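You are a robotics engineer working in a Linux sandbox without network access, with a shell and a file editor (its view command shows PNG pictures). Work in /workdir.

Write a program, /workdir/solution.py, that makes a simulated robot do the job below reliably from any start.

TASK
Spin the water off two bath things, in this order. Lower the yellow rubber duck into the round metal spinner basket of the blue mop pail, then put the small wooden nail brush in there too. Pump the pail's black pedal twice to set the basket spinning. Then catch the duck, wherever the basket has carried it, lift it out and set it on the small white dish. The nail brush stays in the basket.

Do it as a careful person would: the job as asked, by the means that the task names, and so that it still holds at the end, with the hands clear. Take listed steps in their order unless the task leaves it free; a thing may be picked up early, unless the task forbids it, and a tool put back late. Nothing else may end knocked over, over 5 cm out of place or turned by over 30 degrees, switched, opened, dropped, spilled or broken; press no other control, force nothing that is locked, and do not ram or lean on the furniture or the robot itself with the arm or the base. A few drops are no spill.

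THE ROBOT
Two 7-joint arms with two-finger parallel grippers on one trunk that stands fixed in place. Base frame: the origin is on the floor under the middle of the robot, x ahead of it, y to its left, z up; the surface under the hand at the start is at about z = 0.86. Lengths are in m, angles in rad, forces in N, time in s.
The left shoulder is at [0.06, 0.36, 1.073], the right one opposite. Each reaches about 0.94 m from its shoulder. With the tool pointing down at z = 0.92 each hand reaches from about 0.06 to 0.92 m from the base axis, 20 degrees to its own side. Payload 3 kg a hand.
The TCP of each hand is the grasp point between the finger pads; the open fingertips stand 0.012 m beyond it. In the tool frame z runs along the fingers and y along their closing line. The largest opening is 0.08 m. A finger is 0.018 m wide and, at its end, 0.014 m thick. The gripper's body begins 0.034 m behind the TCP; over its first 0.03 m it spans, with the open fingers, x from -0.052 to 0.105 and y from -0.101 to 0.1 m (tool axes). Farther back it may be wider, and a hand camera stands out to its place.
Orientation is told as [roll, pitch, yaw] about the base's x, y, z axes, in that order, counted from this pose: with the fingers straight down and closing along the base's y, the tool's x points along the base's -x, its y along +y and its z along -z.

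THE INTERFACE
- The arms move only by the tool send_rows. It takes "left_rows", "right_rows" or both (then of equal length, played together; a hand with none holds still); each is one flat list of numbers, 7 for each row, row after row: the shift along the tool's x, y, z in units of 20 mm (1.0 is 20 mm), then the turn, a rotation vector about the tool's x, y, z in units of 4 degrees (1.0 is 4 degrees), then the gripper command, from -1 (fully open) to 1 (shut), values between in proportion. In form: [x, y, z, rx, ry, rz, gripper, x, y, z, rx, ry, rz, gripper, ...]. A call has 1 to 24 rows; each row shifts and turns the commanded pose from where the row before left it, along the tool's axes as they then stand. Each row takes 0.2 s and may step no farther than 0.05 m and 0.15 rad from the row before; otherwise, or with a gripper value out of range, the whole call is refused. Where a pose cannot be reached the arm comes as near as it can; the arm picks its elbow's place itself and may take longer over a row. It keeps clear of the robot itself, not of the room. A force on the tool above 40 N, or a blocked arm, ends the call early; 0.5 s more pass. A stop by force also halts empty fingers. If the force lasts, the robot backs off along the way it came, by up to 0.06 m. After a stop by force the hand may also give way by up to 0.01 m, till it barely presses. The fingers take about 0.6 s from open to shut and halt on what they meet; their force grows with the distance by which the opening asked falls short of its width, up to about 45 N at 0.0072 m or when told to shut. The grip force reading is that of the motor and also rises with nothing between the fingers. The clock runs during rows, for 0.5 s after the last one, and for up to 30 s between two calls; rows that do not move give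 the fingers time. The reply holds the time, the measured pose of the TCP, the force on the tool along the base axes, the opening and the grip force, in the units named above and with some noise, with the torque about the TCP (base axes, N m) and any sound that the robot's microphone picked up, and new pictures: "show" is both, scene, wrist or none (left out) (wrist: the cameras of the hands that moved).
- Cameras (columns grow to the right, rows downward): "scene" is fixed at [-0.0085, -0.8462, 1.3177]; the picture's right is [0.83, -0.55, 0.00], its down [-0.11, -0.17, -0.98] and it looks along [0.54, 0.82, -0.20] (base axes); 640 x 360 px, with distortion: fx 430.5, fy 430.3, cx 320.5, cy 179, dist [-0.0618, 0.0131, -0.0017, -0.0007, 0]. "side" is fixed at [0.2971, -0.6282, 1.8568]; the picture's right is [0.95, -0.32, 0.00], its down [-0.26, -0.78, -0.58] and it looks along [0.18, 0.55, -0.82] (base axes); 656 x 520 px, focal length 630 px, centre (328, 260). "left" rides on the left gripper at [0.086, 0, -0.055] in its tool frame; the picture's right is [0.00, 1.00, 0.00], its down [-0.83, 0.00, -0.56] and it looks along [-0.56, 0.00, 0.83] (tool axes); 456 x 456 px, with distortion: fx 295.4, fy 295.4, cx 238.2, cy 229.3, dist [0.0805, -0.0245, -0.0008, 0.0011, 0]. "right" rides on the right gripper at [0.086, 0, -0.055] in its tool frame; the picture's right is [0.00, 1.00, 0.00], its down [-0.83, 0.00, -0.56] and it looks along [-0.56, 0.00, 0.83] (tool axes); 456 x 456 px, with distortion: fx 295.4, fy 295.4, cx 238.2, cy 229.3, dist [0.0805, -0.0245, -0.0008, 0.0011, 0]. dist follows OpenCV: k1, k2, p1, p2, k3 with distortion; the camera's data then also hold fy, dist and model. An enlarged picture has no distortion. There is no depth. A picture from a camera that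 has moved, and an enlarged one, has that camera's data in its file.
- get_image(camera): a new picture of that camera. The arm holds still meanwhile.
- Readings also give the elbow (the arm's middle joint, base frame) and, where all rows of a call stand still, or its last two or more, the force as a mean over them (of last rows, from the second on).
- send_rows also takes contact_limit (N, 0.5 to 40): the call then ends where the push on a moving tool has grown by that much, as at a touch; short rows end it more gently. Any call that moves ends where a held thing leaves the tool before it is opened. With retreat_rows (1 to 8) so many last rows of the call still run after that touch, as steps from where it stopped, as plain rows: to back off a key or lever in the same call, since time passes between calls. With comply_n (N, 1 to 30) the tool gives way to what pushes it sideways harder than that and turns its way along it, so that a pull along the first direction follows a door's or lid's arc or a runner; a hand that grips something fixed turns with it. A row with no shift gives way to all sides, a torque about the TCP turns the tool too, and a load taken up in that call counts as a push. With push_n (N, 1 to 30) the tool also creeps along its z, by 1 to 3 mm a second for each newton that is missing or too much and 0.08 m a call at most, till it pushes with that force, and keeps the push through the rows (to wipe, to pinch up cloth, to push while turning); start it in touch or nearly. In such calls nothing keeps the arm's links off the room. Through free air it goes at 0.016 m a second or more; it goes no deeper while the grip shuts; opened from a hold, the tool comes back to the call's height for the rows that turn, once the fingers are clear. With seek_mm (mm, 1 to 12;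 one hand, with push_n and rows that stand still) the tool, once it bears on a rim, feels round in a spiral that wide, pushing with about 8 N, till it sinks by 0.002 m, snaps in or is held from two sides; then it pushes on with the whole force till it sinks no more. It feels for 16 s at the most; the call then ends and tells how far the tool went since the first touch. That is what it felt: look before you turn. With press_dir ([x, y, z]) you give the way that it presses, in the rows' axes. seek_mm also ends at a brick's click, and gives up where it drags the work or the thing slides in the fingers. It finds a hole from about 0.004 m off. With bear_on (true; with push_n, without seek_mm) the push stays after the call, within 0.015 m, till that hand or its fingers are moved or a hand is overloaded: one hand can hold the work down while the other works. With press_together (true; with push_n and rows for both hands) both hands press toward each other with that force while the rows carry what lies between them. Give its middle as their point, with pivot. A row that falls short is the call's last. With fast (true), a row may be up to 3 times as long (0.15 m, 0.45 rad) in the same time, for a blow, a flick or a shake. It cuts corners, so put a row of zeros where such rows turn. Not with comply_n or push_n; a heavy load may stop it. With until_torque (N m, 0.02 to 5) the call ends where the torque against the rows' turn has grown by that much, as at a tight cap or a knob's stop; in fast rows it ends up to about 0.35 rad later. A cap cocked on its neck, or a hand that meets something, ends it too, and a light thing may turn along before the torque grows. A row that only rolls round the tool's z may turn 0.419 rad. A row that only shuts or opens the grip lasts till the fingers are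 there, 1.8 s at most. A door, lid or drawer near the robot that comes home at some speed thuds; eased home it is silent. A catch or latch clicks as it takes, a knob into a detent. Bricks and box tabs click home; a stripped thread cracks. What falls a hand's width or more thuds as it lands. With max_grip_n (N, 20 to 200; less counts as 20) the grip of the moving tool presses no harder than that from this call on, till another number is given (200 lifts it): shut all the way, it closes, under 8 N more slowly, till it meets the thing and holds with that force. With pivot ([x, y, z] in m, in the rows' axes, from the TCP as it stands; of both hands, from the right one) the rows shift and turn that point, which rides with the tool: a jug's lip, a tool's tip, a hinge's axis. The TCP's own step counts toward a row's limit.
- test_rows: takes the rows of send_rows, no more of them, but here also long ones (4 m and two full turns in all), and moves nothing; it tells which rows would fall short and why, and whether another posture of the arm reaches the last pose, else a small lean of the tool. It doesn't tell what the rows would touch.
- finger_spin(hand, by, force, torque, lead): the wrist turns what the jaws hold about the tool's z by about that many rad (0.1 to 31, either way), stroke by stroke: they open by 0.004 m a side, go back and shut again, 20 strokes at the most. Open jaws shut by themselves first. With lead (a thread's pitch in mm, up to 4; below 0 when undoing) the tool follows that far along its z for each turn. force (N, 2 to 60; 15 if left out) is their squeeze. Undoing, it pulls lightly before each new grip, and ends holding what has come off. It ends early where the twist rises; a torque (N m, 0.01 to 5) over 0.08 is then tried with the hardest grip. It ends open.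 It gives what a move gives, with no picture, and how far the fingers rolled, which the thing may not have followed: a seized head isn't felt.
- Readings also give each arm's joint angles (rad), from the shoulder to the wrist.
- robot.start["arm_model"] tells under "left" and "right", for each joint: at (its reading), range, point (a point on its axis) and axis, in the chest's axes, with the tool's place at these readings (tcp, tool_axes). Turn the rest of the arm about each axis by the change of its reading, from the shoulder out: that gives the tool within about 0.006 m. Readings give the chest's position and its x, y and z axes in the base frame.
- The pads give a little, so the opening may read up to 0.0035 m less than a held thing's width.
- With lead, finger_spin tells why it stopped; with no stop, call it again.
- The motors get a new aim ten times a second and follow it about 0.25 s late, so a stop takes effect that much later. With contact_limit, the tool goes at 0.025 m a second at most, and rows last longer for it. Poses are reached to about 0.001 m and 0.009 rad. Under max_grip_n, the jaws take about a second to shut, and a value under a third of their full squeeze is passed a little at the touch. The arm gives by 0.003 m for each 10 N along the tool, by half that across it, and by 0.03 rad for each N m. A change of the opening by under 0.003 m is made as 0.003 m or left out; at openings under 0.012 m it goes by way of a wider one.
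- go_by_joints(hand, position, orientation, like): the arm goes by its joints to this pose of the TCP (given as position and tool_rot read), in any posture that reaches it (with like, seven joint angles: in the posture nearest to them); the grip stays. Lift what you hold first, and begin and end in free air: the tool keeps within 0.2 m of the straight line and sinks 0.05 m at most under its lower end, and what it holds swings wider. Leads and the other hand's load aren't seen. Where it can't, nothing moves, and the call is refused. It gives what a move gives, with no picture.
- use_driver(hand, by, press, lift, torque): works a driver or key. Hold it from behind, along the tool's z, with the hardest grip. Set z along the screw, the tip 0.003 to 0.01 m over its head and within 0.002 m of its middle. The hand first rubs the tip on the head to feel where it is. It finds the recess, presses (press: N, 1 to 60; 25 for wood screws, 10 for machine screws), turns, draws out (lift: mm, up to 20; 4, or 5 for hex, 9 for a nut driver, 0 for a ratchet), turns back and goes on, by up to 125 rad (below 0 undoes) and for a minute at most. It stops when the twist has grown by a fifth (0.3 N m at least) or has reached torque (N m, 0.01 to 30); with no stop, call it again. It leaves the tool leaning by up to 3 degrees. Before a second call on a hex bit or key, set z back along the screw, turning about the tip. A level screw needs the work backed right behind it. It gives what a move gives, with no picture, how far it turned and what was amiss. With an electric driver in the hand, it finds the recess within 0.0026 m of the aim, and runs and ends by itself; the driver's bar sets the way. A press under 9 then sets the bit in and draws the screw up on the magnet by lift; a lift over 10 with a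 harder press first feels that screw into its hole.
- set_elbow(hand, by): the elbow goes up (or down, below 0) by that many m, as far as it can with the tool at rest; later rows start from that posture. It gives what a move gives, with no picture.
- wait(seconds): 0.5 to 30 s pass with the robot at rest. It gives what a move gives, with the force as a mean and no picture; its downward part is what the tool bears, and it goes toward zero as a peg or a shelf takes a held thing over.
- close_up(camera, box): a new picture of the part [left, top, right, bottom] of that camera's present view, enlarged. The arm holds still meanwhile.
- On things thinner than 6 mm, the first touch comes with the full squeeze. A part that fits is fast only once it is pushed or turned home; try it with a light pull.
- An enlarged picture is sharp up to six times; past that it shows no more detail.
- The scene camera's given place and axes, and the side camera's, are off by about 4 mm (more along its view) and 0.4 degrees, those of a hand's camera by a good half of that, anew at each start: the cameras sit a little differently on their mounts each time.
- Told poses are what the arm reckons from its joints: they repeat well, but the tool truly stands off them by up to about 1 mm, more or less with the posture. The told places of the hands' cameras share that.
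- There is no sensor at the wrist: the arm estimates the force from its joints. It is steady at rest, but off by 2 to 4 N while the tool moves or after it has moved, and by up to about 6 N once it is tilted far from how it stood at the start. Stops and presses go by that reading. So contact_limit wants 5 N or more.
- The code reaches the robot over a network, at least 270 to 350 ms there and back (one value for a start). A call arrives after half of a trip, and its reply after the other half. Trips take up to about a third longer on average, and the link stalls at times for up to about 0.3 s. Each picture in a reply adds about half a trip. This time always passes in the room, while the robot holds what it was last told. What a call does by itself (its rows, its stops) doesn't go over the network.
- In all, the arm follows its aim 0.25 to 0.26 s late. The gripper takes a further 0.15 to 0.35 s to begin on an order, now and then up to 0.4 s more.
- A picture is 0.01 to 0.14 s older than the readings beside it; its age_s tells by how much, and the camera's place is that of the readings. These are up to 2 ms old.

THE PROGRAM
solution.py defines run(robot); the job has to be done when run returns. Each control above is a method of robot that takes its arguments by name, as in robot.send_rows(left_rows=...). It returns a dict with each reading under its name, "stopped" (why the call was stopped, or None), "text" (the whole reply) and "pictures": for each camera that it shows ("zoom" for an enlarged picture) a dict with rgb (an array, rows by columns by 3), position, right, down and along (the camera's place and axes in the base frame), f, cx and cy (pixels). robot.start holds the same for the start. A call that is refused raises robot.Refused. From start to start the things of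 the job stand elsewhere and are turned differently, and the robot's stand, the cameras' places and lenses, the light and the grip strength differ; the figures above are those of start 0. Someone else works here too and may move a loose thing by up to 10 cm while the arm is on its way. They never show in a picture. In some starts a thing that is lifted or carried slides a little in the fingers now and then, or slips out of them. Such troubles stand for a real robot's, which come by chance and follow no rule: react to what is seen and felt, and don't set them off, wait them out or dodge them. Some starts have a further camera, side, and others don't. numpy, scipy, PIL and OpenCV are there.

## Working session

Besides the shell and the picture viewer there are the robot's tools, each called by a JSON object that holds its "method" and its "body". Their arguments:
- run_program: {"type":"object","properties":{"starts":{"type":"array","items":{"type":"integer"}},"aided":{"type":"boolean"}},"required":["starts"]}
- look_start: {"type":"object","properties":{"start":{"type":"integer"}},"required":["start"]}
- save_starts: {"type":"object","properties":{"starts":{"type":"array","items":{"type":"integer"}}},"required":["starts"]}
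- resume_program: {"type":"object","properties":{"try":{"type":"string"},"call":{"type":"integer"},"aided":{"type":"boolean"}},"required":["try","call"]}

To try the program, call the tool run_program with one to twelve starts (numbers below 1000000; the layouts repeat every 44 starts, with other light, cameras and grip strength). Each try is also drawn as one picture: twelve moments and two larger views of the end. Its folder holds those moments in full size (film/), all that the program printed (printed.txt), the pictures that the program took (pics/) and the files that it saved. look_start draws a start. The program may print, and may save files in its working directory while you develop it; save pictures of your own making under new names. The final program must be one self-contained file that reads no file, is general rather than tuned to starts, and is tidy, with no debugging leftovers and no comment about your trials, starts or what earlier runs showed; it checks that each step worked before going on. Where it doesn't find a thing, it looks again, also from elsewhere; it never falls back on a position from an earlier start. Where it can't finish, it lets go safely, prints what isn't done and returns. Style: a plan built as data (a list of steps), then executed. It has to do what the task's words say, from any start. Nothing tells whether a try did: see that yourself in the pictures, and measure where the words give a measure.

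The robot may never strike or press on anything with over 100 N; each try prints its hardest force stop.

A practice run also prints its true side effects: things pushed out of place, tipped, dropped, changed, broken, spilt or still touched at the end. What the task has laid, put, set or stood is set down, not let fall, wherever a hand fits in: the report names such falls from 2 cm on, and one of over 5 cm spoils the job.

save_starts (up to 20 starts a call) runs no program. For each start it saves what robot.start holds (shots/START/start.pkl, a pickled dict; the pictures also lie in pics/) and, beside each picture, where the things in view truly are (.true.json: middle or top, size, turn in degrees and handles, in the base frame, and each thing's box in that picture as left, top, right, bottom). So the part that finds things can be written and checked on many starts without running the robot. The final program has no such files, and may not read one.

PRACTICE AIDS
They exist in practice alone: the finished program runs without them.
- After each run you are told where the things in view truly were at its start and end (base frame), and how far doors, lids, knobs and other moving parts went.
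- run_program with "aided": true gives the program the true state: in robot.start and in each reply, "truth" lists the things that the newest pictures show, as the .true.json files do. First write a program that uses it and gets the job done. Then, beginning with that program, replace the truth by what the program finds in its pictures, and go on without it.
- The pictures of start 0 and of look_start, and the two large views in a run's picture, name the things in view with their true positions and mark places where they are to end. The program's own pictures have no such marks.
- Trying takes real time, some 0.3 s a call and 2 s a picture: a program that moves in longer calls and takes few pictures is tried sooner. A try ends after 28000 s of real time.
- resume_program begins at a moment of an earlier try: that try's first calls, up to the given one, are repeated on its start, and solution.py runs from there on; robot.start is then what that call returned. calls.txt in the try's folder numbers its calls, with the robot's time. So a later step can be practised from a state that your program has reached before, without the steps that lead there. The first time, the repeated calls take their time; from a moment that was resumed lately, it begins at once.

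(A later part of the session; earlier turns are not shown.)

```bash
cd /workdir && cat src/f_planner.py
```

```text
# ---------------------------------------------------------------------------- planning

HEADINGS = around(24)
PITCHES = np.arange(-4, 5) * 0.15
ROLLS = np.arange(-3, 4) * 0.15
DUCK_OFFSET = 0.049   # from the middle of the basket to the duck with its tail at the wall
LEANS = tool_pose(0.0, *np.meshgrid(PITCHES, ROLLS, indexing="ij"))


@dataclass
class Choice:
    """A pose for a hand, with its cost; thing is where the thing in that hand then is."""
    cost: float = np.inf
    arm: Arm = None
    tool: np.ndarray = None
    opening: float = WIDE_OPEN
    thing: np.ndarray = None

    @property
    def held(self):
        return np.linalg.inv(self.tool) @ self.thing


def batches(costs):
    """Indices of the finite costs, a few hundred at a time, the lowest first."""
    order = np.argsort(costs)[:np.isfinite(costs).sum()]
    return [order[first:first + 400] for first in range(0, len(order), 400)]


def cheapest(costs, extra, bound=np.inf):
    """Index and sum of the least cost plus extra cost under the bound; extra is asked as needed."""
    best = None
    for batch in batches(costs):
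        batch = batch[costs[batch] < bound]
        if not len(batch):
            break
        totals = costs[batch] + extra(batch, bound - costs[batch])
        if totals.min() < bound:
            best, bound = batch[totals.argmin()], totals.min()
    return best, bound


def duck_grips(pose):
    """Tool poses, openings, costs and the duck's poses once gripped: by head or, lying, body."""
    heading, pitch, roll, depth, aside, play = combinations(
        bearing(axis(pose, 0)) + HEADINGS, PITCHES, ROLLS, [0.004, 0.007, 0.01],
        [-0.007, -0.004, 0, 0.004, 0.007], [0.028, 0.014])
    tools = tool_pose(heading, pitch, roll)
    head, body = placed(pose, np.array([HEAD_CENTRE, [-0.014, 0, 0.021]]))
    closing, approach = axis(tools, 1) @ pose[:3, :3], axis(tools, 2) @ pose[:3, :3]
    beak = 0.006 * ramp(abs(closing[:, 0]), 0.4, 0.75)
    offsets = np.c_[aside, np.sign(closing[:, 0]) * beak / 2, -depth]
    lying = pose[2, 2] < 0.3
    by_head = abs(closing[:, 2]) < 0.32 + 0.14 * closing[:, 1] ** 2
    by_head &= approach[:, 2] < (0.5 if lying else -0.8)
    by_body = lying & (abs(closing[:, 2]) > 0.87) & (abs(pitch) < 0.35) & (roll == 0) & (aside == 0)
    grips = np.where(by_head[:, None, None], moved_to(tools, head) @ shift(offsets),
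                     moved_to(tools, body + UP * (0.017 + depth[:, None])))
    costs = only(by_head | by_body) + by_body + 8 * by_head * ramp(approach[:, 2], 0.05, 0.5)
    # Askew, the finger behind a lying duck's head comes down on its back.
    costs += 12 * lying * by_head * ramp(closing[:, 0] * closing[:, 2], 0.0, 0.2)
    costs += 0.5 * closing[:, 0] ** 4 + 2 * abs(roll)
    costs += np.interp(depth, [0.004, 0.007, 0.01], [0, 0.5, 4]) + 60 * (0.028 - play)
    costs += np.interp(abs(aside), [0, 0.004, 0.007], [0, 1, 6])
    return grips, 0.0435 + beak + play, costs, np.broadcast_to(pose, grips.shape)


def brush_grips(pose):
    """The same for the brush: across its wood; jaws that come askew turn it most of the way."""
    yaw = bearing(axis(pose, 0))
    heading, pitch, roll, along = combinations(
        yaw + HEADINGS, PITCHES[abs(PITCHES) < 0.5], ROLLS[abs(ROLLS) < 0.35],
        [-0.032, -0.025, -0.013, 0, 0.013, 0.025, 0.032])
    skew = wrap(2 * (heading - yaw)) / 2
    height = 0.006 if pose[2, 2] < -0.5 else 0.016
    points = origin(pose) + np.outer(along, axis(pose, 0)) + height * UP
    widths = (0.036 + 0.018 * abs(np.sin(skew))) / np.cos(np.minimum(abs(skew), 1))
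    openings = np.minimum(widths + 0.022 + 0.02 * abs(roll), WIDE_OPEN)
    tools = moved_to(tool_pose(heading, pitch, roll), points)
    swing = turn(axis(tools, 0), roll) @ turn(UP, skew - np.clip(0.4 * skew, -0.27, 0.27))
    costs = only(abs(skew) < 0.8) + 1.5 * abs(skew) + 6 * abs(roll) + 0.5 * (abs(along) > 0.03)
    return tools, openings, costs, shift(points) @ swing @ shift(-points) @ pose


GRIPS = {"duck": duck_grips, "brush": brush_grips}
FLOORS = {"pail": BASKET_FLOOR, "dish": DISH_FLOOR}


def hanging(shape, held, floor):
    """For each pitch of the hand: its pose as low as it can take a held thing, and a cost."""
    things = LEANS @ held
    rolls, heights = np.array(shape.rests).T
    tilts = np.arccos(np.clip(things[..., 2, 1:3] @ [np.sin(rolls), np.cos(rolls)], -1, 1))
    rest, tilt = tilts.argmin(axis=-1), tilts.min(axis=-1)
    levels = floor - (things[..., 2, :3] @ shape.hull.T).min(axis=-1) - things[..., 2, 3]
    if floor == BASKET_FLOOR:
        palm = (LEANS[..., 2, :3] @ PALM[:, :3].T - PALM[:, 3]).min(axis=-1)
        levels = np.maximum(levels, BASKET_RIM + 0.003 - palm)
    resting = floor + heights + shape.middle[2] * np.cos(rolls)
    fall = levels + shape.centre(things)[..., 2] - resting[rest]
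    costs = only(tilt < shape.tilt)
    if shape is DUCK:
        # A duck that has toppled is stood up on the counter: let go well aslant, it rocks upright.
        if floor == COUNTER:
            costs = np.minimum(costs, 3 + only(tilt < 0.85))
        costs += 3 * tilt + 20 * (rest > 0)
    costs += only(fall < 0.04) + 40 * fall + 5 * ramp(fall, 0.016, 0.04)
    best = np.arange(len(PITCHES)), (costs + abs(ROLLS)).argmin(axis=1)
    return shift(np.outer(levels[best], UP)) @ LEANS[best], costs[best]


def pedal_tools(pedal, tools, angle):
    """The tools moved so that the shut fingertips are on the tread, that far down."""
    tread = pedal @ shift(PEDAL_PIVOT) @ turn(LEFT, angle - PEDAL_SLOPE) @ shift(PEDAL_TREAD)
    edge = 0.012 * abs(dot(axis(tools, 1), axis(tread, 2)))[..., None] * axis(tread, 2)
    return moved_to(tools, origin(tread) + edge - 0.012 * axis(tools, 2))


class Planner:
    """Chooses poses for the hands."""

    def __init__(self, scene, arms):
        self.scene, self.arms = scene, arms
        self.mishaps = []   # tool poses at or toward which the arm met something
        self.relays = []    # thing and place, for each time that a thing was set aside on its way

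    def above(self, poses, height):
        """The poses raised along their way of approach, which slants away from the pail's wall."""
        spokes = (origin(poses) - self.scene.spot("pail")) * FLAT
        slant = np.interp(length(spokes), [0.05, 0.11, 0.14, 0.3, 0.4], [-2.5, -1, 0.7, 0.3, 0])
        return shift((UP + spokes * slant[..., None]) * np.asarray(height)[..., None]) @ poses

    def overhead(self, pose):
        return self.above(pose, TRAVEL_HEIGHT - origin(pose)[2])

    def column(self, arm, pose, first, last):
        """Poses along the way of approach to a pose, from one height above it to another."""
        heights = np.linspace(first, last, int(abs(first - last) / 0.035) + 2)
        return arm.eased(self.above(pose, heights[1:]))

    def ascent(self, arm, pose):
        return self.column(arm, pose, 0, TRAVEL_HEIGHT - origin(pose)[2])

    def tightness(self, centres, radii, name):
        """A cost for balls that come near anything but the named thing; infinite if they touch."""
        def cost(gaps, least, ample, leeway=0.0):
            """The leeway is a last resort; the hand then has to feel whether it fits."""
            gap = (gaps - radii).min(axis=1)
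            nearness = np.maximum(ample - gap, 0) / ample
            return only(gap > least - leeway) + 10 * (gap < least) + nearness ** 2

        spoke, height = apart(centres, self.scene.spot("pail")), centres[..., 2]
        share = ramp(height, COUNTER, PAIL_RIM - 0.0035)
        wall = np.hypot(spoke - np.interp(share, [0, 1], [PAIL_FOOT, PAIL_RADIUS]) + 0.0035,
                        np.maximum(height - PAIL_RIM + 0.0035, 0)) - 0.0035
        inside, over = np.maximum(BASKET_RADIUS - spoke, 0), np.maximum(height - BASKET_RIM, 0)
        basket = np.where(spoke < PAIL_FOOT, np.hypot(inside, over), 1.0)
        total = 3 * cost(wall, 0.002, 0.02, 0.003) + cost(basket, 0.001, 0.008, 0.004)
        total += 3 * cost(self.scene.counter.room(centres), 0.004, 0.03)
        # Thin things can escape the map, and the back of the counter is where things stand.
        far_back = ramp(self.scene.counter.depth(centres) + radii, 0.3, 0.38)
        total += 2 * (far_back * (height - radii < PAIL_RIM)).max(axis=1)
        for other in self.scene.poses.keys() - {"pail", "dish", name}:
            body = SHAPES[other].body
            points = placed(self.scene.poses[other], body[:, :3])
            gaps = cdist(points, centres.reshape(-1, 3)) - body[:, 3:]
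            total += 2 * cost(gaps.min(axis=0).reshape(height.shape), -0.005, 0.015)
        return total

    def crowding(self, arm, tools, openings, name=None, held=None, limits=np.inf):
        """The tightness for the arm and its load on the way down to the poses, up to the limits."""
        costs, openings = np.zeros(len(tools)), np.broadcast_to(openings, len(tools))
        for height in (0, 0.02, 0.04, 0.06, 0.1, 0.15):
            some = costs < limits
            if not some.any():
                break
            poses = arm.eased(self.above(tools[some], height))
            centres, radii = arm.bulk(poses, openings[some])
            lowest = (centres[..., 2] - radii).min(axis=1) - COUNTER
            total = self.tightness(centres, radii, name)
            total += only(lowest > 0.008) + ramp(lowest, 0.02, 0)
            if held is not None:
                body = SHAPES[name].body
                total += self.tightness(placed(poses @ held, body[:, :3]), body[:, 3], name)
            costs[some] = np.maximum(costs[some], total)
        for pose in self.mishaps:
            near = ramp(length(origin(tools) - origin(pose)), 0.06, 0.02)
            costs += 3 * near * ramp(dot(axis(tools, 0), axis(pose, 0)), 0.6, 1)
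        return costs

    def hazard(self, shape, things):
        """A cost for where a thing would roll to if it fell from these poses."""
        counter, falls = self.scene.counter, origin(things)[:, 2:] - COUNTER
        ends = (shape.centre(things) + falls * (things[:, :3, :3] @ shape.bounce)) * FLAT
        costs = ramp(counter.depth(ends), 0.16, 0.02)
        costs += 0.5 * ramp(apart(ends, self.scene.spot("pail")), 0.2, 0.14)
        return costs + 0.7 * ramp(counter.room(ends + UP * (COUNTER + 0.03)), 0.15, 0.02)

    def low_way(self, arm, start, name, held, limit):
        """A way close over the counter to where a load best changes height, if there is room.

        That is close beside the pail, with the load so turned that a fall would do no harm.
        """
        counter, pail = self.scene.counter, self.scene.spot("pail")
        along = np.cross(UP, counter.inward)
        along *= np.sign((origin(start) - pail) @ along)
        depths = np.array([0.12, 0.145, 0.17]) - counter.depth(pail)
        angle, aside, back = combinations(HEADINGS, [0.2, 0.22, 0.245, 0.27, 0.31], depths)
        spots = pail + np.outer(aside, along) + np.outer(back, counter.inward)
        ends = moved_to(turn(UP, angle) @ start, at_height(spots, origin(start)[2]))
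        ends = np.vstack([arm.eased(ends), start[None]])
        costs = 3 * apart(origin(ends), pail) + 0.2 * arm.strain(ends)
        costs += 0.08 * abs(arm.twist(ends) - arm.twist(start))
        for height in (0.0, 0.1, 0.2):
            tools = arm.eased(self.above(ends, height))
            costs += 0.7 * self.hazard(SHAPES[name], tools @ held)
            costs += only(abs(arm.twist(tools)) < arm.MAX_TWIST)
        costs += only(self.crowding(arm, ends, arm.width, name, held, limit) < limit)
        for index in np.argsort(costs)[:min(np.isfinite(costs).sum(), 60)]:
            way = arm.route(start, ends[index])
            if self.crowding(arm, way, arm.width, name, held).max() < limit:
                return [start, *way]
        return []

    def haul(self, arm, goal, name, held):
        """The legs of a way that brings a load above the goal, high only over the pail's rim."""
        def in_pail(pose):
            return self.scene.in_pail(origin(pose))

        def on_counter(pose):
            return origin(pose)[2] < BASKET_FLOOR + 0.02 and not in_pail(pose)

        def tightest(poses):
            return self.crowding(arm, np.array(poses), arm.width, name, held).max()

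        low_goal, outset, finish = self.above(goal, LOW_CARRY), [], []
        if on_counter(arm.pose):
            underside = placed(arm.pose @ held, SHAPES[name].hull)[:, 2].min()
            start = self.above(arm.pose, COUNTER + LOW_CARRY - underside)
            limit = 0.4 + min(tightest([start]), 1.1)
            direct = [start, *arm.route(start, low_goal)]
            if on_counter(goal) and tightest(direct) < limit:
                return [direct]
            outset = self.low_way(arm, start, name, held, limit)
        if on_counter(goal):
            limit = 0.4 + min(tightest([low_goal]), 1.1)
            finish = self.low_way(arm, low_goal, name, held, limit)[::-1]
        up = self.ascent(arm, outset[-1] if outset else arm.pose)
        down = [*self.ascent(arm, finish[0])[::-1], finish[0]] if finish else [self.overhead(goal)]
        # The hand does its turning over the basket, which would catch the load.
        outer, inner = sorted((up[-1], down[0]), key=in_pail)
        via = arm.swung(outer, origin(inner)) if in_pail(inner) != in_pail(outer) else up[-1]
        across = [*arm.route(up[-1], via), *arm.route(via, down[0])]
        aloft = [*up, up[-1], *across, *arm.eased(np.array(down))]
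        return [leg for leg in (outset, aloft, finish[1:]) if leg]

    def outlook(self, target, arms, earlier):
        """From where to look at the target: steeply, unhindered, and unlike the earlier poses."""
        heading, slant = combinations(HEADINGS, [0.12, 0.27, 0.42, 0.6, 0.8])
        tools = tool_pose(heading, CAMERA_SLANT - 0.2 - slant)
        eyes = placed(tools, CAMERA_PLACE[None])[:, 0]
        back = np.tan(slant) * (TRAVEL_HEIGHT + eyes[:, 2] - target[2])
        spots = target - eyes - back[:, None] * axis(turn(UP, heading), 0)
        tools = moved_to(tools, at_height(spots, TRAVEL_HEIGHT))
        eyes += origin(tools)
        depth = self.scene.counter.depth
        costs = only((depth(origin(tools) - 0.25 * axis(tools, 2)) < 0.29) & (depth(eyes) < 0.4))
        hidden = self.scene.behind_pail(eyes[:, None], target + ring(0.06, 0.0, 12))
        costs += 1.5 * abs(slant - 0.27) + 3 * hidden.mean(axis=1)
        for pose in earlier:
            costs += ramp(abs(wrap(heading - bearing(-axis(pose, 0)))), 1.6, 0)
        choices = []
        for rank, arm in enumerate(arms):
            turning = abs(arm.twist(tools) - arm.twist(arm.pose))
            totals = costs + 0.2 * arm.strain(tools) + 0.12 * turning + 1.3 * rank
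            choices.append(Choice(totals.min(), arm, tools[totals.argmin()]))
        return min(choices, key=lambda choice: choice.cost)

    def spots(self, name, source, onward):
        """Places on the counter where a thing from the source can wait for an arm, and costs."""
        counter, pail = self.scene.counter, self.scene.spot("pail")
        spots, along = counter.free_spots(), np.cross(UP, counter.inward)
        spots = spots[apart(spots, onward.shoulder) < 0.85]
        for other in self.scene.poses.keys() - {name}:
            spots = spots[apart(spots, self.scene.spot(other)) > SHAPES[other].radius + 0.06]
        across_pail = ((spots - pail) @ along) * ((source - pail) @ along) < 0
        costs = 2 * ramp(apart(spots, onward.shoulder), 0.7, 0.9) + apart(spots, source)
        costs += 2 * ramp(apart(spots, pail), 0.29, 0.19)
        costs += 2 * ramp(apart(spots, self.scene.spot("pedal")), 0.2, 0.12)
        costs += ramp(counter.depth(spots), 0.13, 0.05)
        costs += ramp(counter.room(spots + 0.1 * UP), 0.15, 0.05)
        return spots, costs + 1.5 * (across_pail & ~self.scene.in_pail(source))

    @cached_property
    def hindrance(self):
        """For twelve places of the duck in the basket, what it adds to the cost for the brush."""
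        middle = shift(at_height(self.scene.spot("pail"), BASKET_FLOOR))
        pitch, along = combinations([-0.3, 0.3], [-0.025, 0.025])
        tools = middle @ moved_to(tool_pose(0.0, pitch), np.outer(along, AHEAD) + 0.016 * UP)
        grips = [Choice(0.0, arm, tool, thing=middle) for arm in self.arms for tool in tools]
        costs = np.full(12, 8.0)
        ducks = middle @ turn(UP, around(12) + np.pi) @ shift(-DUCK_OFFSET * AHEAD)
        for index, duck in enumerate(ducks):
            with self.scene.supposing("duck", duck):
                for grip in grips:
                    setting = self.setting(grip, "brush", 0.054, "pail", bound=costs[index])
                    costs[index] = min(costs[index], setting.cost)
        return costs - costs.min()

    def setting(self, grip, name, opening, place, onward=None, bound=np.inf):
        """How a gripped thing is best set in its place, or on the counter for an onward arm."""
        arm, held = grip.arm, grip.held
        shape, goal = SHAPES[name], self.scene.spot(place)
        floor = COUNTER if onward else FLOORS[place]
        hands, pitch_costs = hanging(shape, held, floor)
        if onward:
            spots, spot_costs = self.spots(name, origin(grip.thing), onward)
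        elif place == "pail":
            along, across = combinations(np.arange(-4, 8) * 0.0085, np.arange(-2, 3) * 0.011)
            spots, spot_costs = np.c_[along, across, 0 * along], 0 * along
        else:
            spots, spot_costs = goal[None], np.zeros(1)
        pitches = np.flatnonzero(pitch_costs < bound)
        heading, pitch, spot = combinations(HEADINGS, pitches, np.arange(len(spots)))
        if not len(heading):
            return Choice()
        tools = turn(UP, heading) @ hands[pitch]
        if floor == BASKET_FLOOR:
            offsets = placed(turn(UP, heading), spots[spot][:, None])[:, 0]
            tools = shift(goal * FLAT + offsets) @ tools
        else:
            tools = shift((spots[spot] - shape.centre(tools @ held)) * FLAT) @ tools
        things = tools @ held
        centres = shape.centre(things)
        costs = pitch_costs[pitch] + spot_costs[spot] + arm.strain(tools)
        costs += 0.1 * abs(arm.twist(tools) - arm.twist(grip.tool))
        if floor == BASKET_FLOOR and shape is DUCK:
            # Tail to the wall: the spin leaves its head near the middle, and the brush has room.
            askew = abs(wrap(bearing(goal - centres) - bearing(axis(things, 0))))
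            costs += askew + 6 * ramp(askew, 0.2, 0.9)
            costs += 200 * abs(apart(centres, goal) - DUCK_OFFSET)
            side = bearing(centres - goal)
            costs += np.interp(side, around(12), self.hindrance, period=2 * np.pi)
        elif shape is DUCK:
            costs += 0.5 * self.hazard(shape, shift(LOW_CARRY * UP) @ things)
            # One that still lies is best stood up next if its head is toward the robot.
            costs += 2 * (things[:, 2, 2] < 0.3) * (1 + axis(things, 2) @ self.scene.counter.inward)
        elif onward:
            costs += 1 - abs(dot(axis(things, 0), unit((centres - onward.shoulder) * FLAT)))

        def crowding(some, limits):
            return self.crowding(arm, tools[some], opening, name, held, limits)

        best, cost = cheapest(costs, crowding, bound)
        return Choice() if best is None else Choice(cost, arm, tools[best], opening, things[best])

    def grips(self, name):
        """Safe grips on a thing as it lies; awkward ones only if there are too few others."""
        shape, pail = SHAPES[name], self.scene.spot("pail")
        tools, openings, costs, things = GRIPS[name](self.scene.poses[name])
        if not self.scene.in_pail(self.scene.spot(name)):
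            swung = apart(placed(things, shape.body[:, :3]), pail) - shape.body[:, 3]
            costs = costs + 2 * ramp(swung.min(axis=1), PAIL_FOOT + 0.006, PAIL_FOOT - 0.01)
        for arm in self.arms:
            totals, good = costs + arm.strain(tools), 0
            for batch in batches(totals):
                crowding = self.crowding(arm, tools[batch], openings[batch], name)
                for index, total in zip(batch, totals[batch] + crowding):
                    if total < np.inf:
                        yield Choice(total, arm, tools[index], openings[index], things[index])
                good += np.sum(crowding < 1.5)
                if good > 300:
                    break

    def transfer(self, name, place, onward=None, bound=np.inf):
        """The grip and the setting that together cost least, and that cost."""
        floor = COUNTER if onward else FLOORS[place]
        ranked = [(grip.cost + hanging(SHAPES[name], grip.held, floor)[1].min(), grip)
                  for grip in self.grips(name)]
        best, tried, budget = (bound, None, None), set(), 60
        for least, grip in sorted(ranked, key=lambda entry: entry[0]):
            if least + 0.5 >= best[0] or budget <= 0:
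                break
            hold = (grip.arm.side, *np.round(grip.held, 3).flat)
            if hold not in tried:
                tried.add(hold)
                setting = self.setting(grip, name, 0.054, place, onward, best[0] - grip.cost - 0.1)
                if setting.arm:
                    best = (grip.cost + setting.cost, grip, setting)
                budget -= 2 if best[1] else 0.2
        return best

    def next_move(self, name, place):
        """A grip for taking a thing to its place, and the onward arm if it is first set aside."""
        least, grip, _ = self.transfer(name, place)
        move, bother = (grip, None), 1.5 + 5 * self.relays.count((name, place))
        goal = self.scene.spot(place)
        for onward in sorted(self.arms, key=lambda arm: apart(arm.shoulder, goal)):
            if least < bother + 2:
                break
            first, grip, setting = self.transfer(name, place, onward, bound=least - bother - 1)
            if grip:
                with self.scene.supposing(name, SHAPES[name].settled(setting.thing, COUNTER)):
                    second, regrip, _ = self.transfer(name, place, bound=least - bother - first)
                if regrip or not move[0]:
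                    least, move = first + bother + second, (grip, onward)
        if not move[0]:
            raise Setback(f"no safe grip on the {name} was found")
        return move

    def pedal_press(self):
        """The arm and the hand's turn for pressing the pedal, with the fingertips on its tread."""
        pedal = self.scene.poses["pedal"]
        askew, pitch, roll = combinations(np.arange(-3, 4) * 0.3, [-0.45, -0.3, -0.15], ROLLS[1:-1])
        tools = tool_pose(bearing(-axis(pedal, 0)) + askew, pitch, roll)
        top, bottom = (pedal_tools(pedal, tools, angle) for angle in (0.0, PEDAL_TRAVEL))
        choices = []
        for arm in self.arms:
            costs = 4 * abs(pitch + 0.3) + askew ** 2 + 3 * abs(roll)
            for poses in (top, bottom):
                costs += arm.strain(poses) + self.crowding(arm, poses, 0.0, "pedal")
            choices.append(Choice(costs.min(), arm, top[costs.argmin()], 0.0))
        best = min(choices, key=lambda choice: choice.cost)
        if best.cost == np.inf:
            raise Setback("no safe way to the pedal was found")
        return best
```

```bash
cd /workdir && cat src/g_job.py
```

```text
# --------------------------------------------------------------------------------- job

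class Job:
    """The robot at work: its checks and actions."""

    GRIP_FORCE = {"duck": 20, "brush": 25}
    HOVER = 0.07

    def __init__(self, robot):
        self.arms = [Arm(robot, side) for side in ("left", "right")]
        self.scene = Scene()
        self.planner = Planner(self.scene, self.arms)
        self.arm = None             # the arm at work; the other one is parked
        self.load = None            # the name of what it holds
        self.held = None            # the pose of that in the tool's frame
        self.onward = None          # the arm for which that is set aside on the counter, if any
        self.strokes = 0
        self.before_spin = None     # where the things lay in the pail
        self.outlooks = []          # target and tool pose of each look
        self.fresh = []             # target and view of each look since things last changed
        self.start_views = [arm.view(overview=True) for arm in self.arms]
        for view in self.start_views:
            self.scene.counter.carve(view)
        for name, picture in robot.start["pictures"].items():
            if name in ("scene", "side"):
                self.start_views.append(Camera().view(picture, overview=True))

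    # Moving.

    def use(self, arm):
        for other in self.arms:
            if other is not arm:
                other.park()
        self.arm = arm

    def follow_load(self):
        """Keeps the scene up to date with what the hand holds, and notices when that is lost."""
        if self.load:
            self.scene.poses[self.load] = self.arm.pose @ self.held
            if not self.arm.holding:
                raise Setback(f"the {self.load} slipped out of the fingers")

    def lower(self, pose, height, force=8, slack=0.006, **options):
        """Feels its way down to a height above the pose; a touch well before that is a setback."""
        self.fresh = []
        start = origin(self.arm.pose)[2] - origin(pose)[2]
        way = self.planner.column(self.arm, pose, max(start, height), height)
        self.arm.follow(way, rest=1, contact_limit=force, **options)
        self.follow_load()
        if origin(self.arm.pose)[2] - origin(pose)[2] > height + slack:
            self.planner.mishaps.append(pose)
            raise Setback("the hand met something on its way down")

    def rise(self):
        if origin(self.arm.pose)[2] < TRAVEL_HEIGHT - 0.015:
            self.arm.follow(self.planner.ascent(self.arm, self.arm.pose))
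            self.follow_load()
        if origin(self.arm.pose)[2] < TRAVEL_HEIGHT - 0.04:
            raise Setback(f"the {self.arm.side} arm was held up on its way up")
        self.arm.untangle()
        self.follow_load()

    def recover(self):
        """After a setback: lets go unless a thing is safely held, and takes the hand up."""
        self.fresh = []
        if self.arm is None:
            return
        if self.load and not self.arm.holding:
            self.scene.poses[self.load] = self.arm.pose @ self.held
            self.load = None
        if not self.load and 0.01 < self.arm.width and self.arm.opening == 0:
            self.arm.set_fingers(0.07)
        self.rise()

    # Looking.

    def look(self, target, arm=None):
        """Takes a view of the target from a new direction, if a hand gets near it."""
        arms = [arm] if arm else sorted(self.arms, key=lambda each: each is not self.arm)
        earlier = [pose for aim, pose in self.outlooks[-3:] if apart(aim, target) < 0.1]
        choice = self.planner.outlook(target, arms[:1] if self.load else arms, earlier)
        if choice.cost == np.inf:
            return
        self.use(choice.arm)
        self.outlooks.append((target, choice.tool))
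        self.arm.opening = 0.0 if self.load else WIDE_OPEN
        self.arm.follow(self.arm.route(self.arm.pose, choice.tool), rest=2, show="wrist")
        self.follow_load()
        view = self.arm.view(overview=target[2] < BASKET_FLOOR)
        if target[2] < BASKET_FLOOR:
            self.scene.counter.carve(view)
        self.fresh.append((target, view))

    def sights(self, target, count):
        """At least so many fresh views of the target, or none."""
        for _ in range(count + 1):
            views = [view for aim, view in self.fresh if length(aim - target) < 0.09][-3:]
            if len(views) >= count:
                return views
            self.look(target)
        return []

    def aim(self, name, point):
        """What to look at for a thing at the point: all of the basket, if it is in there."""
        if name in GRIPS and self.scene.in_pail(point):
            return at_height(self.scene.spot("pail"), BASKET_FLOOR)
        return at_height(point, BASKET_FLOOR if name == "pail" else COUNTER + 0.02)

    def places_for(self, name):
        """Where to look for a thing, the likeliest place first."""
        centre = self.scene.spot("pail") if self.known("pail") else 0.4 * AHEAD
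        if self.known(name):
            near = self.scene.spot(name)
        else:
            guess = self.scene.search(name, self.start_views, centre, 0.9)
            near = SHAPES[name].centre(guess.pose) if guess.likely else centre
        places = sorted(self.scene.counter.lookouts(centre), key=lambda place: apart(place, near))
        return [near, near] + ([centre] if name in GRIPS else []) + places

    def stays(self, name, views):
        """Whether the views show a thing where it was last seen."""
        fit = self.scene.track(name, views)
        return fit.likely and apart(origin(fit.pose), origin(self.scene.poses[name])) < 0.01

    def find(self, name):
        """Looks for a thing until views from two sides agree on it; gives those views."""
        # What wasn't seen before has to show clearly, unless it does so nowhere.
        bars = [Fit.SURE] if self.known(name) else [Fit.CLEAR, Fit.SURE]
        for bar, place in product(bars, self.places_for(name)):
            views = self.sights(self.aim(name, place), 1)
            if name in GRIPS and self.scene.in_pail(place):
                views = self.find("pail")
            guess = self.scene.search(name, views, place, 0.25) if views else Fit()
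            if guess.likely:
                spot = SHAPES[name].centre(guess.pose)
                views = self.sights(self.aim(name, spot), 2)
                fit = self.scene.examine(SHAPES[name], views, spot)
                # Reflections in the basket blur the outlines of what lies there.
                if fit.score > bar * (0.7 if name in GRIPS and self.scene.in_pail(spot) else 1):
                    self.scene.note(name, fit.pose)
                    return views
            self.fresh = []
        raise Failure(f"the {name} was not found")

    def get_ready(self, arm):
        """Takes an arm into use; its camera has to have compared a few views of the counter."""
        self.use(arm)
        places = self.scene.counter.lookouts(self.scene.spot("pail"))
        places = places[~self.scene.in_pail(places)]
        target = places[abs(apart(places, arm.shoulder) - 0.55).argmin()]
        for _ in range(3):
            if len(arm.camera.matches) < 3:
                self.look(target, arm)

    # Carrying things.

    def approach(self, name, pose, heights):
        """Goes down toward a pose; at each height a look has to show the thing in its place."""
        self.arm.travel(self.planner.overhead(pose))
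        self.arm.raise_elbow()
        for height in heights:
            self.lower(pose, height, show="wrist")
            if not self.stays(name, [self.arm.view()]):
                raise Setback(f"the {name} is no longer where it was")

    def see_load(self, view):
        fit = self.scene.track_in_hand(self.load, self.arm.pose, view)
        if fit.likely:
            self.held = np.linalg.inv(self.arm.pose) @ fit.pose
            self.follow_load()

    def pick(self, name, grip):
        self.get_ready(grip.arm)
        self.arm.opening = grip.opening
        if self.scene.in_pail(self.scene.spot(name)):
            # Down there the hand's own shadow leaves too little to see.
            self.approach(name, grip.tool, [self.HOVER])
            self.lower(grip.tool, 0.0)
        else:
            self.approach(name, grip.tool, [self.HOVER, 0.0])
        self.arm.set_fingers(0.0, max_grip_n=self.GRIP_FORCE[name])
        if not self.arm.holding or self.arm.width > 0.056:
            raise Setback(f"the fingers didn't close well on the {name}")
        self.load, self.held = name, np.linalg.inv(grip.tool) @ grip.thing
        self.arm.move([self.planner.above(grip.tool, 0.025)], speed=0.025, rest=1, show="wrist")
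        self.follow_load()
        self.see_load(self.arm.view())

    def choose_setting(self, place):
        opening = min(self.arm.width + 0.016, WIDE_OPEN)
        grip = Choice(0.0, self.arm, self.arm.pose, thing=self.arm.pose @ self.held)
        for onward in (self.onward, self.arm):
            setting = self.planner.setting(grip, self.load, opening, place, onward)
            if setting.arm:
                self.onward = onward
                return setting
        raise Setback(f"no safe way to set the {self.load} down was found")

    def check_place(self, place, view):
        if not self.onward and not self.stays(place, [view]):
            self.recover()
            self.find(place)
            raise Setback(f"the {place} was not where it was expected")

    def haul(self, goal, show="none"):
        legs = self.planner.haul(self.arm, goal, self.load, self.held)
        for leg in legs:
            last = leg is legs[-1]
            arrived = self.arm.follow(leg, rest=int(last), show=show if last else "none")
            self.follow_load()
            if not arrived:
                self.planner.mishaps += [goal, self.arm.pose]
                raise Setback(f"the arm was held up while it carried the {self.load}")

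    def set_down(self, place):
        self.haul(self.choose_setting(place).tool, show="wrist")
        view = self.arm.view()
        self.see_load(view)
        self.check_place(place, view)
        setting = self.choose_setting(place)
        self.haul(setting.tool)
        self.arm.raise_elbow()
        self.lower(setting.tool, 0.02, show="wrist")
        if place == "dish":
            self.check_place(place, self.arm.view())
        self.lower(setting.tool, -0.001, force=5, slack=0.012)
        self.arm.set_fingers(setting.opening)
        if self.onward:
            self.planner.relays.append((self.load, place))
        self.load = None
        self.arm.move([self.planner.above(self.arm.pose, 0.04)], speed=0.05)
        self.rise()

    def carry(self, name, place):
        if not self.load:
            grip, self.onward = self.planner.next_move(name, place)
            self.pick(name, grip)
        self.set_down(place)

    def lies(self, name, place):
        """Whether the thing is seen to lie in the pail's basket, or to stand on the dish."""
        if self.load:
            return False
        views = self.find(name)
        if place == "pail":
            return self.scene.in_pail(self.scene.spot(name))
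        # A dish that the thing hides is taken to be where it was seen just before.
        fit = self.scene.search(place, views, self.scene.spot(name), 0.13)
        if fit.sure:
            self.scene.note(place, fit.pose)
        upright = self.scene.poses[name][2, 2] > 0.7
        return upright and apart(self.scene.spot(name), self.scene.spot(place)) < 0.014

    # Pumping.

    def find_pedal(self):
        """Looks round the pail for its pedal, then at the pedal itself."""
        views = self.find("pail")
        for side in np.cross(UP, self.scene.counter.inward) * [[-1], [1]]:
            guess = self.scene.search_pedal(views + self.start_views)
            beside = self.scene.spot("pail") + 0.22 * side + 0.1 * UP
            views = self.sights(PEDAL.centre(guess.pose) if guess.likely else beside, 2)
            fit = self.scene.search_pedal(views)
            if fit.sure:
                self.find("pail")
                self.scene.note("pedal", fit.pose)
                return
        raise Setback("the pedal was not found")

    def contents(self):
        """Points of the duck and the brush, as they are now seen to lie in the pail."""
        for name in GRIPS:
            self.find(name)
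        points = [placed(self.scene.poses["duck"], DUCK.body[:, :3]), self.scene.spot("brush")]
        return np.vstack(points) - self.scene.spot("pail")

    def pump(self, count):
        if self.before_spin is None:
            self.before_spin = self.contents()
        self.find_pedal()
        press = self.planner.pedal_press()
        self.get_ready(press.arm)
        self.arm.opening = 0.0
        self.approach("pedal", press.tool, [self.HOVER])
        self.lower(press.tool, 0.01)

        def arc(*shares):
            pedal = self.scene.poses["pedal"]
            return [pedal_tools(pedal, press.tool, share * PEDAL_TRAVEL) for share in shares]

        while self.strokes < count:
            self.arm.follow(arc(0.0, 0.3, 0.6, 0.9, 1.1), speed=0.2)
            if origin(self.arm.pose)[2] > origin(arc(0.9)[0])[2] and not self.arm.reply["stopped"]:
                self.arm.follow(arc(1.0), contact_limit=8)
            pressed = origin(self.arm.pose)[2] < origin(arc(0.8)[0])[2]
            self.strokes += pressed
            self.arm.move(arc(0.6, 0.3, 0.0, -0.35), speed=0.2)
            if not pressed:
                raise Setback("the pedal didn't go all the way down")
        self.rise()

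    def await_rest(self):
        """Watches until two pictures in a row show the duck in one place; tells if it moved."""
        self.look(self.aim("pail", self.scene.spot("pail")))
        before = 0
        for count in range(30):
            self.arm.move([], rest=5, show="wrist")
            now = cv2.blur(np.nan_to_num(self.arm.view().maps["yellow"]), (7, 7))
            if abs(now - before).sum() < 0.12 * now.sum():
                self.fresh = []
                return count > 1
            before = now
        raise Failure("the basket didn't come to rest")

    def spun(self, count):
        """Whether all strokes are made and the basket has carried its load round and stopped."""
        if self.strokes < count:
            return False
        seen_turning = self.await_rest()
        if apart(self.contents(), self.before_spin).max() > 0.004 or seen_turning:
            return True
        self.strokes = 0
        raise Setback("the strokes didn't turn the basket")

    # Beginning and end.

    def known(self, *names):
        return all(name in self.scene.poses for name in names)

    def survey(self, *names):
        self.find_pedal()
        for name in names:
            if not self.known(name):
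                self.find(name)

    def hands_clear(self):
        return self.arm is None

    def withdraw(self):
        self.use(None)

    def give_up(self):
        """Sets down what is held, on the counter if it can, and takes the hands away."""
        self.recover()
        if self.load:
            self.onward = self.arm
            self.set_down("pail")
        self.withdraw()


@dataclass
class Step:
    """A part of the job: the action is repeated until the check holds."""
    what: str
    check: Callable
    action: Callable
    arguments: tuple = ()


PLAN = [
    Step("find the things", Job.known, Job.survey, ("pail", "pedal", "brush", "dish")),
    Step("lower the duck into the basket", Job.lies, Job.carry, ("duck", "pail")),
    Step("put the brush into the basket", Job.lies, Job.carry, ("brush", "pail")),
    Step("pump the pedal twice and let the basket spin", Job.spun, Job.pump, (2,)),
    Step("set the duck on the dish", Job.lies, Job.carry, ("duck", "dish")),
    Step("leave the brush in the basket", Job.lies, Job.carry, ("brush", "pail")),
    Step("take the hands away", Job.hands_clear, Job.withdraw),
]
ATTEMPTS = 12


def perform(job, step):
    troubled = False
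    for _ in range(ATTEMPTS):
        try:
            if troubled:
                job.recover()
            troubled = False
            if step.check(job, *step.arguments):
                return
            step.action(job, *step.arguments)
        except Setback as setback:
            print(f"{step.what}: {setback}; trying again")
            troubled = True
    raise Failure("too many attempts went wrong")


def run(robot):
    job = Job(robot)
    for index, step in enumerate(PLAN):
        try:
            perform(job, step)
            print(f"done: {step.what}")
        except (Failure, robot.Refused) as failure:
            print(f"stopped: {failure}")
            for left in PLAN[index:-1]:
                print(f"not done: {left.what}")
            try:
                job.give_up()
            except (Setback, Failure, robot.Refused) as trouble:
                print(f"not done: {PLAN[-1].what} ({trouble})")
            return
```

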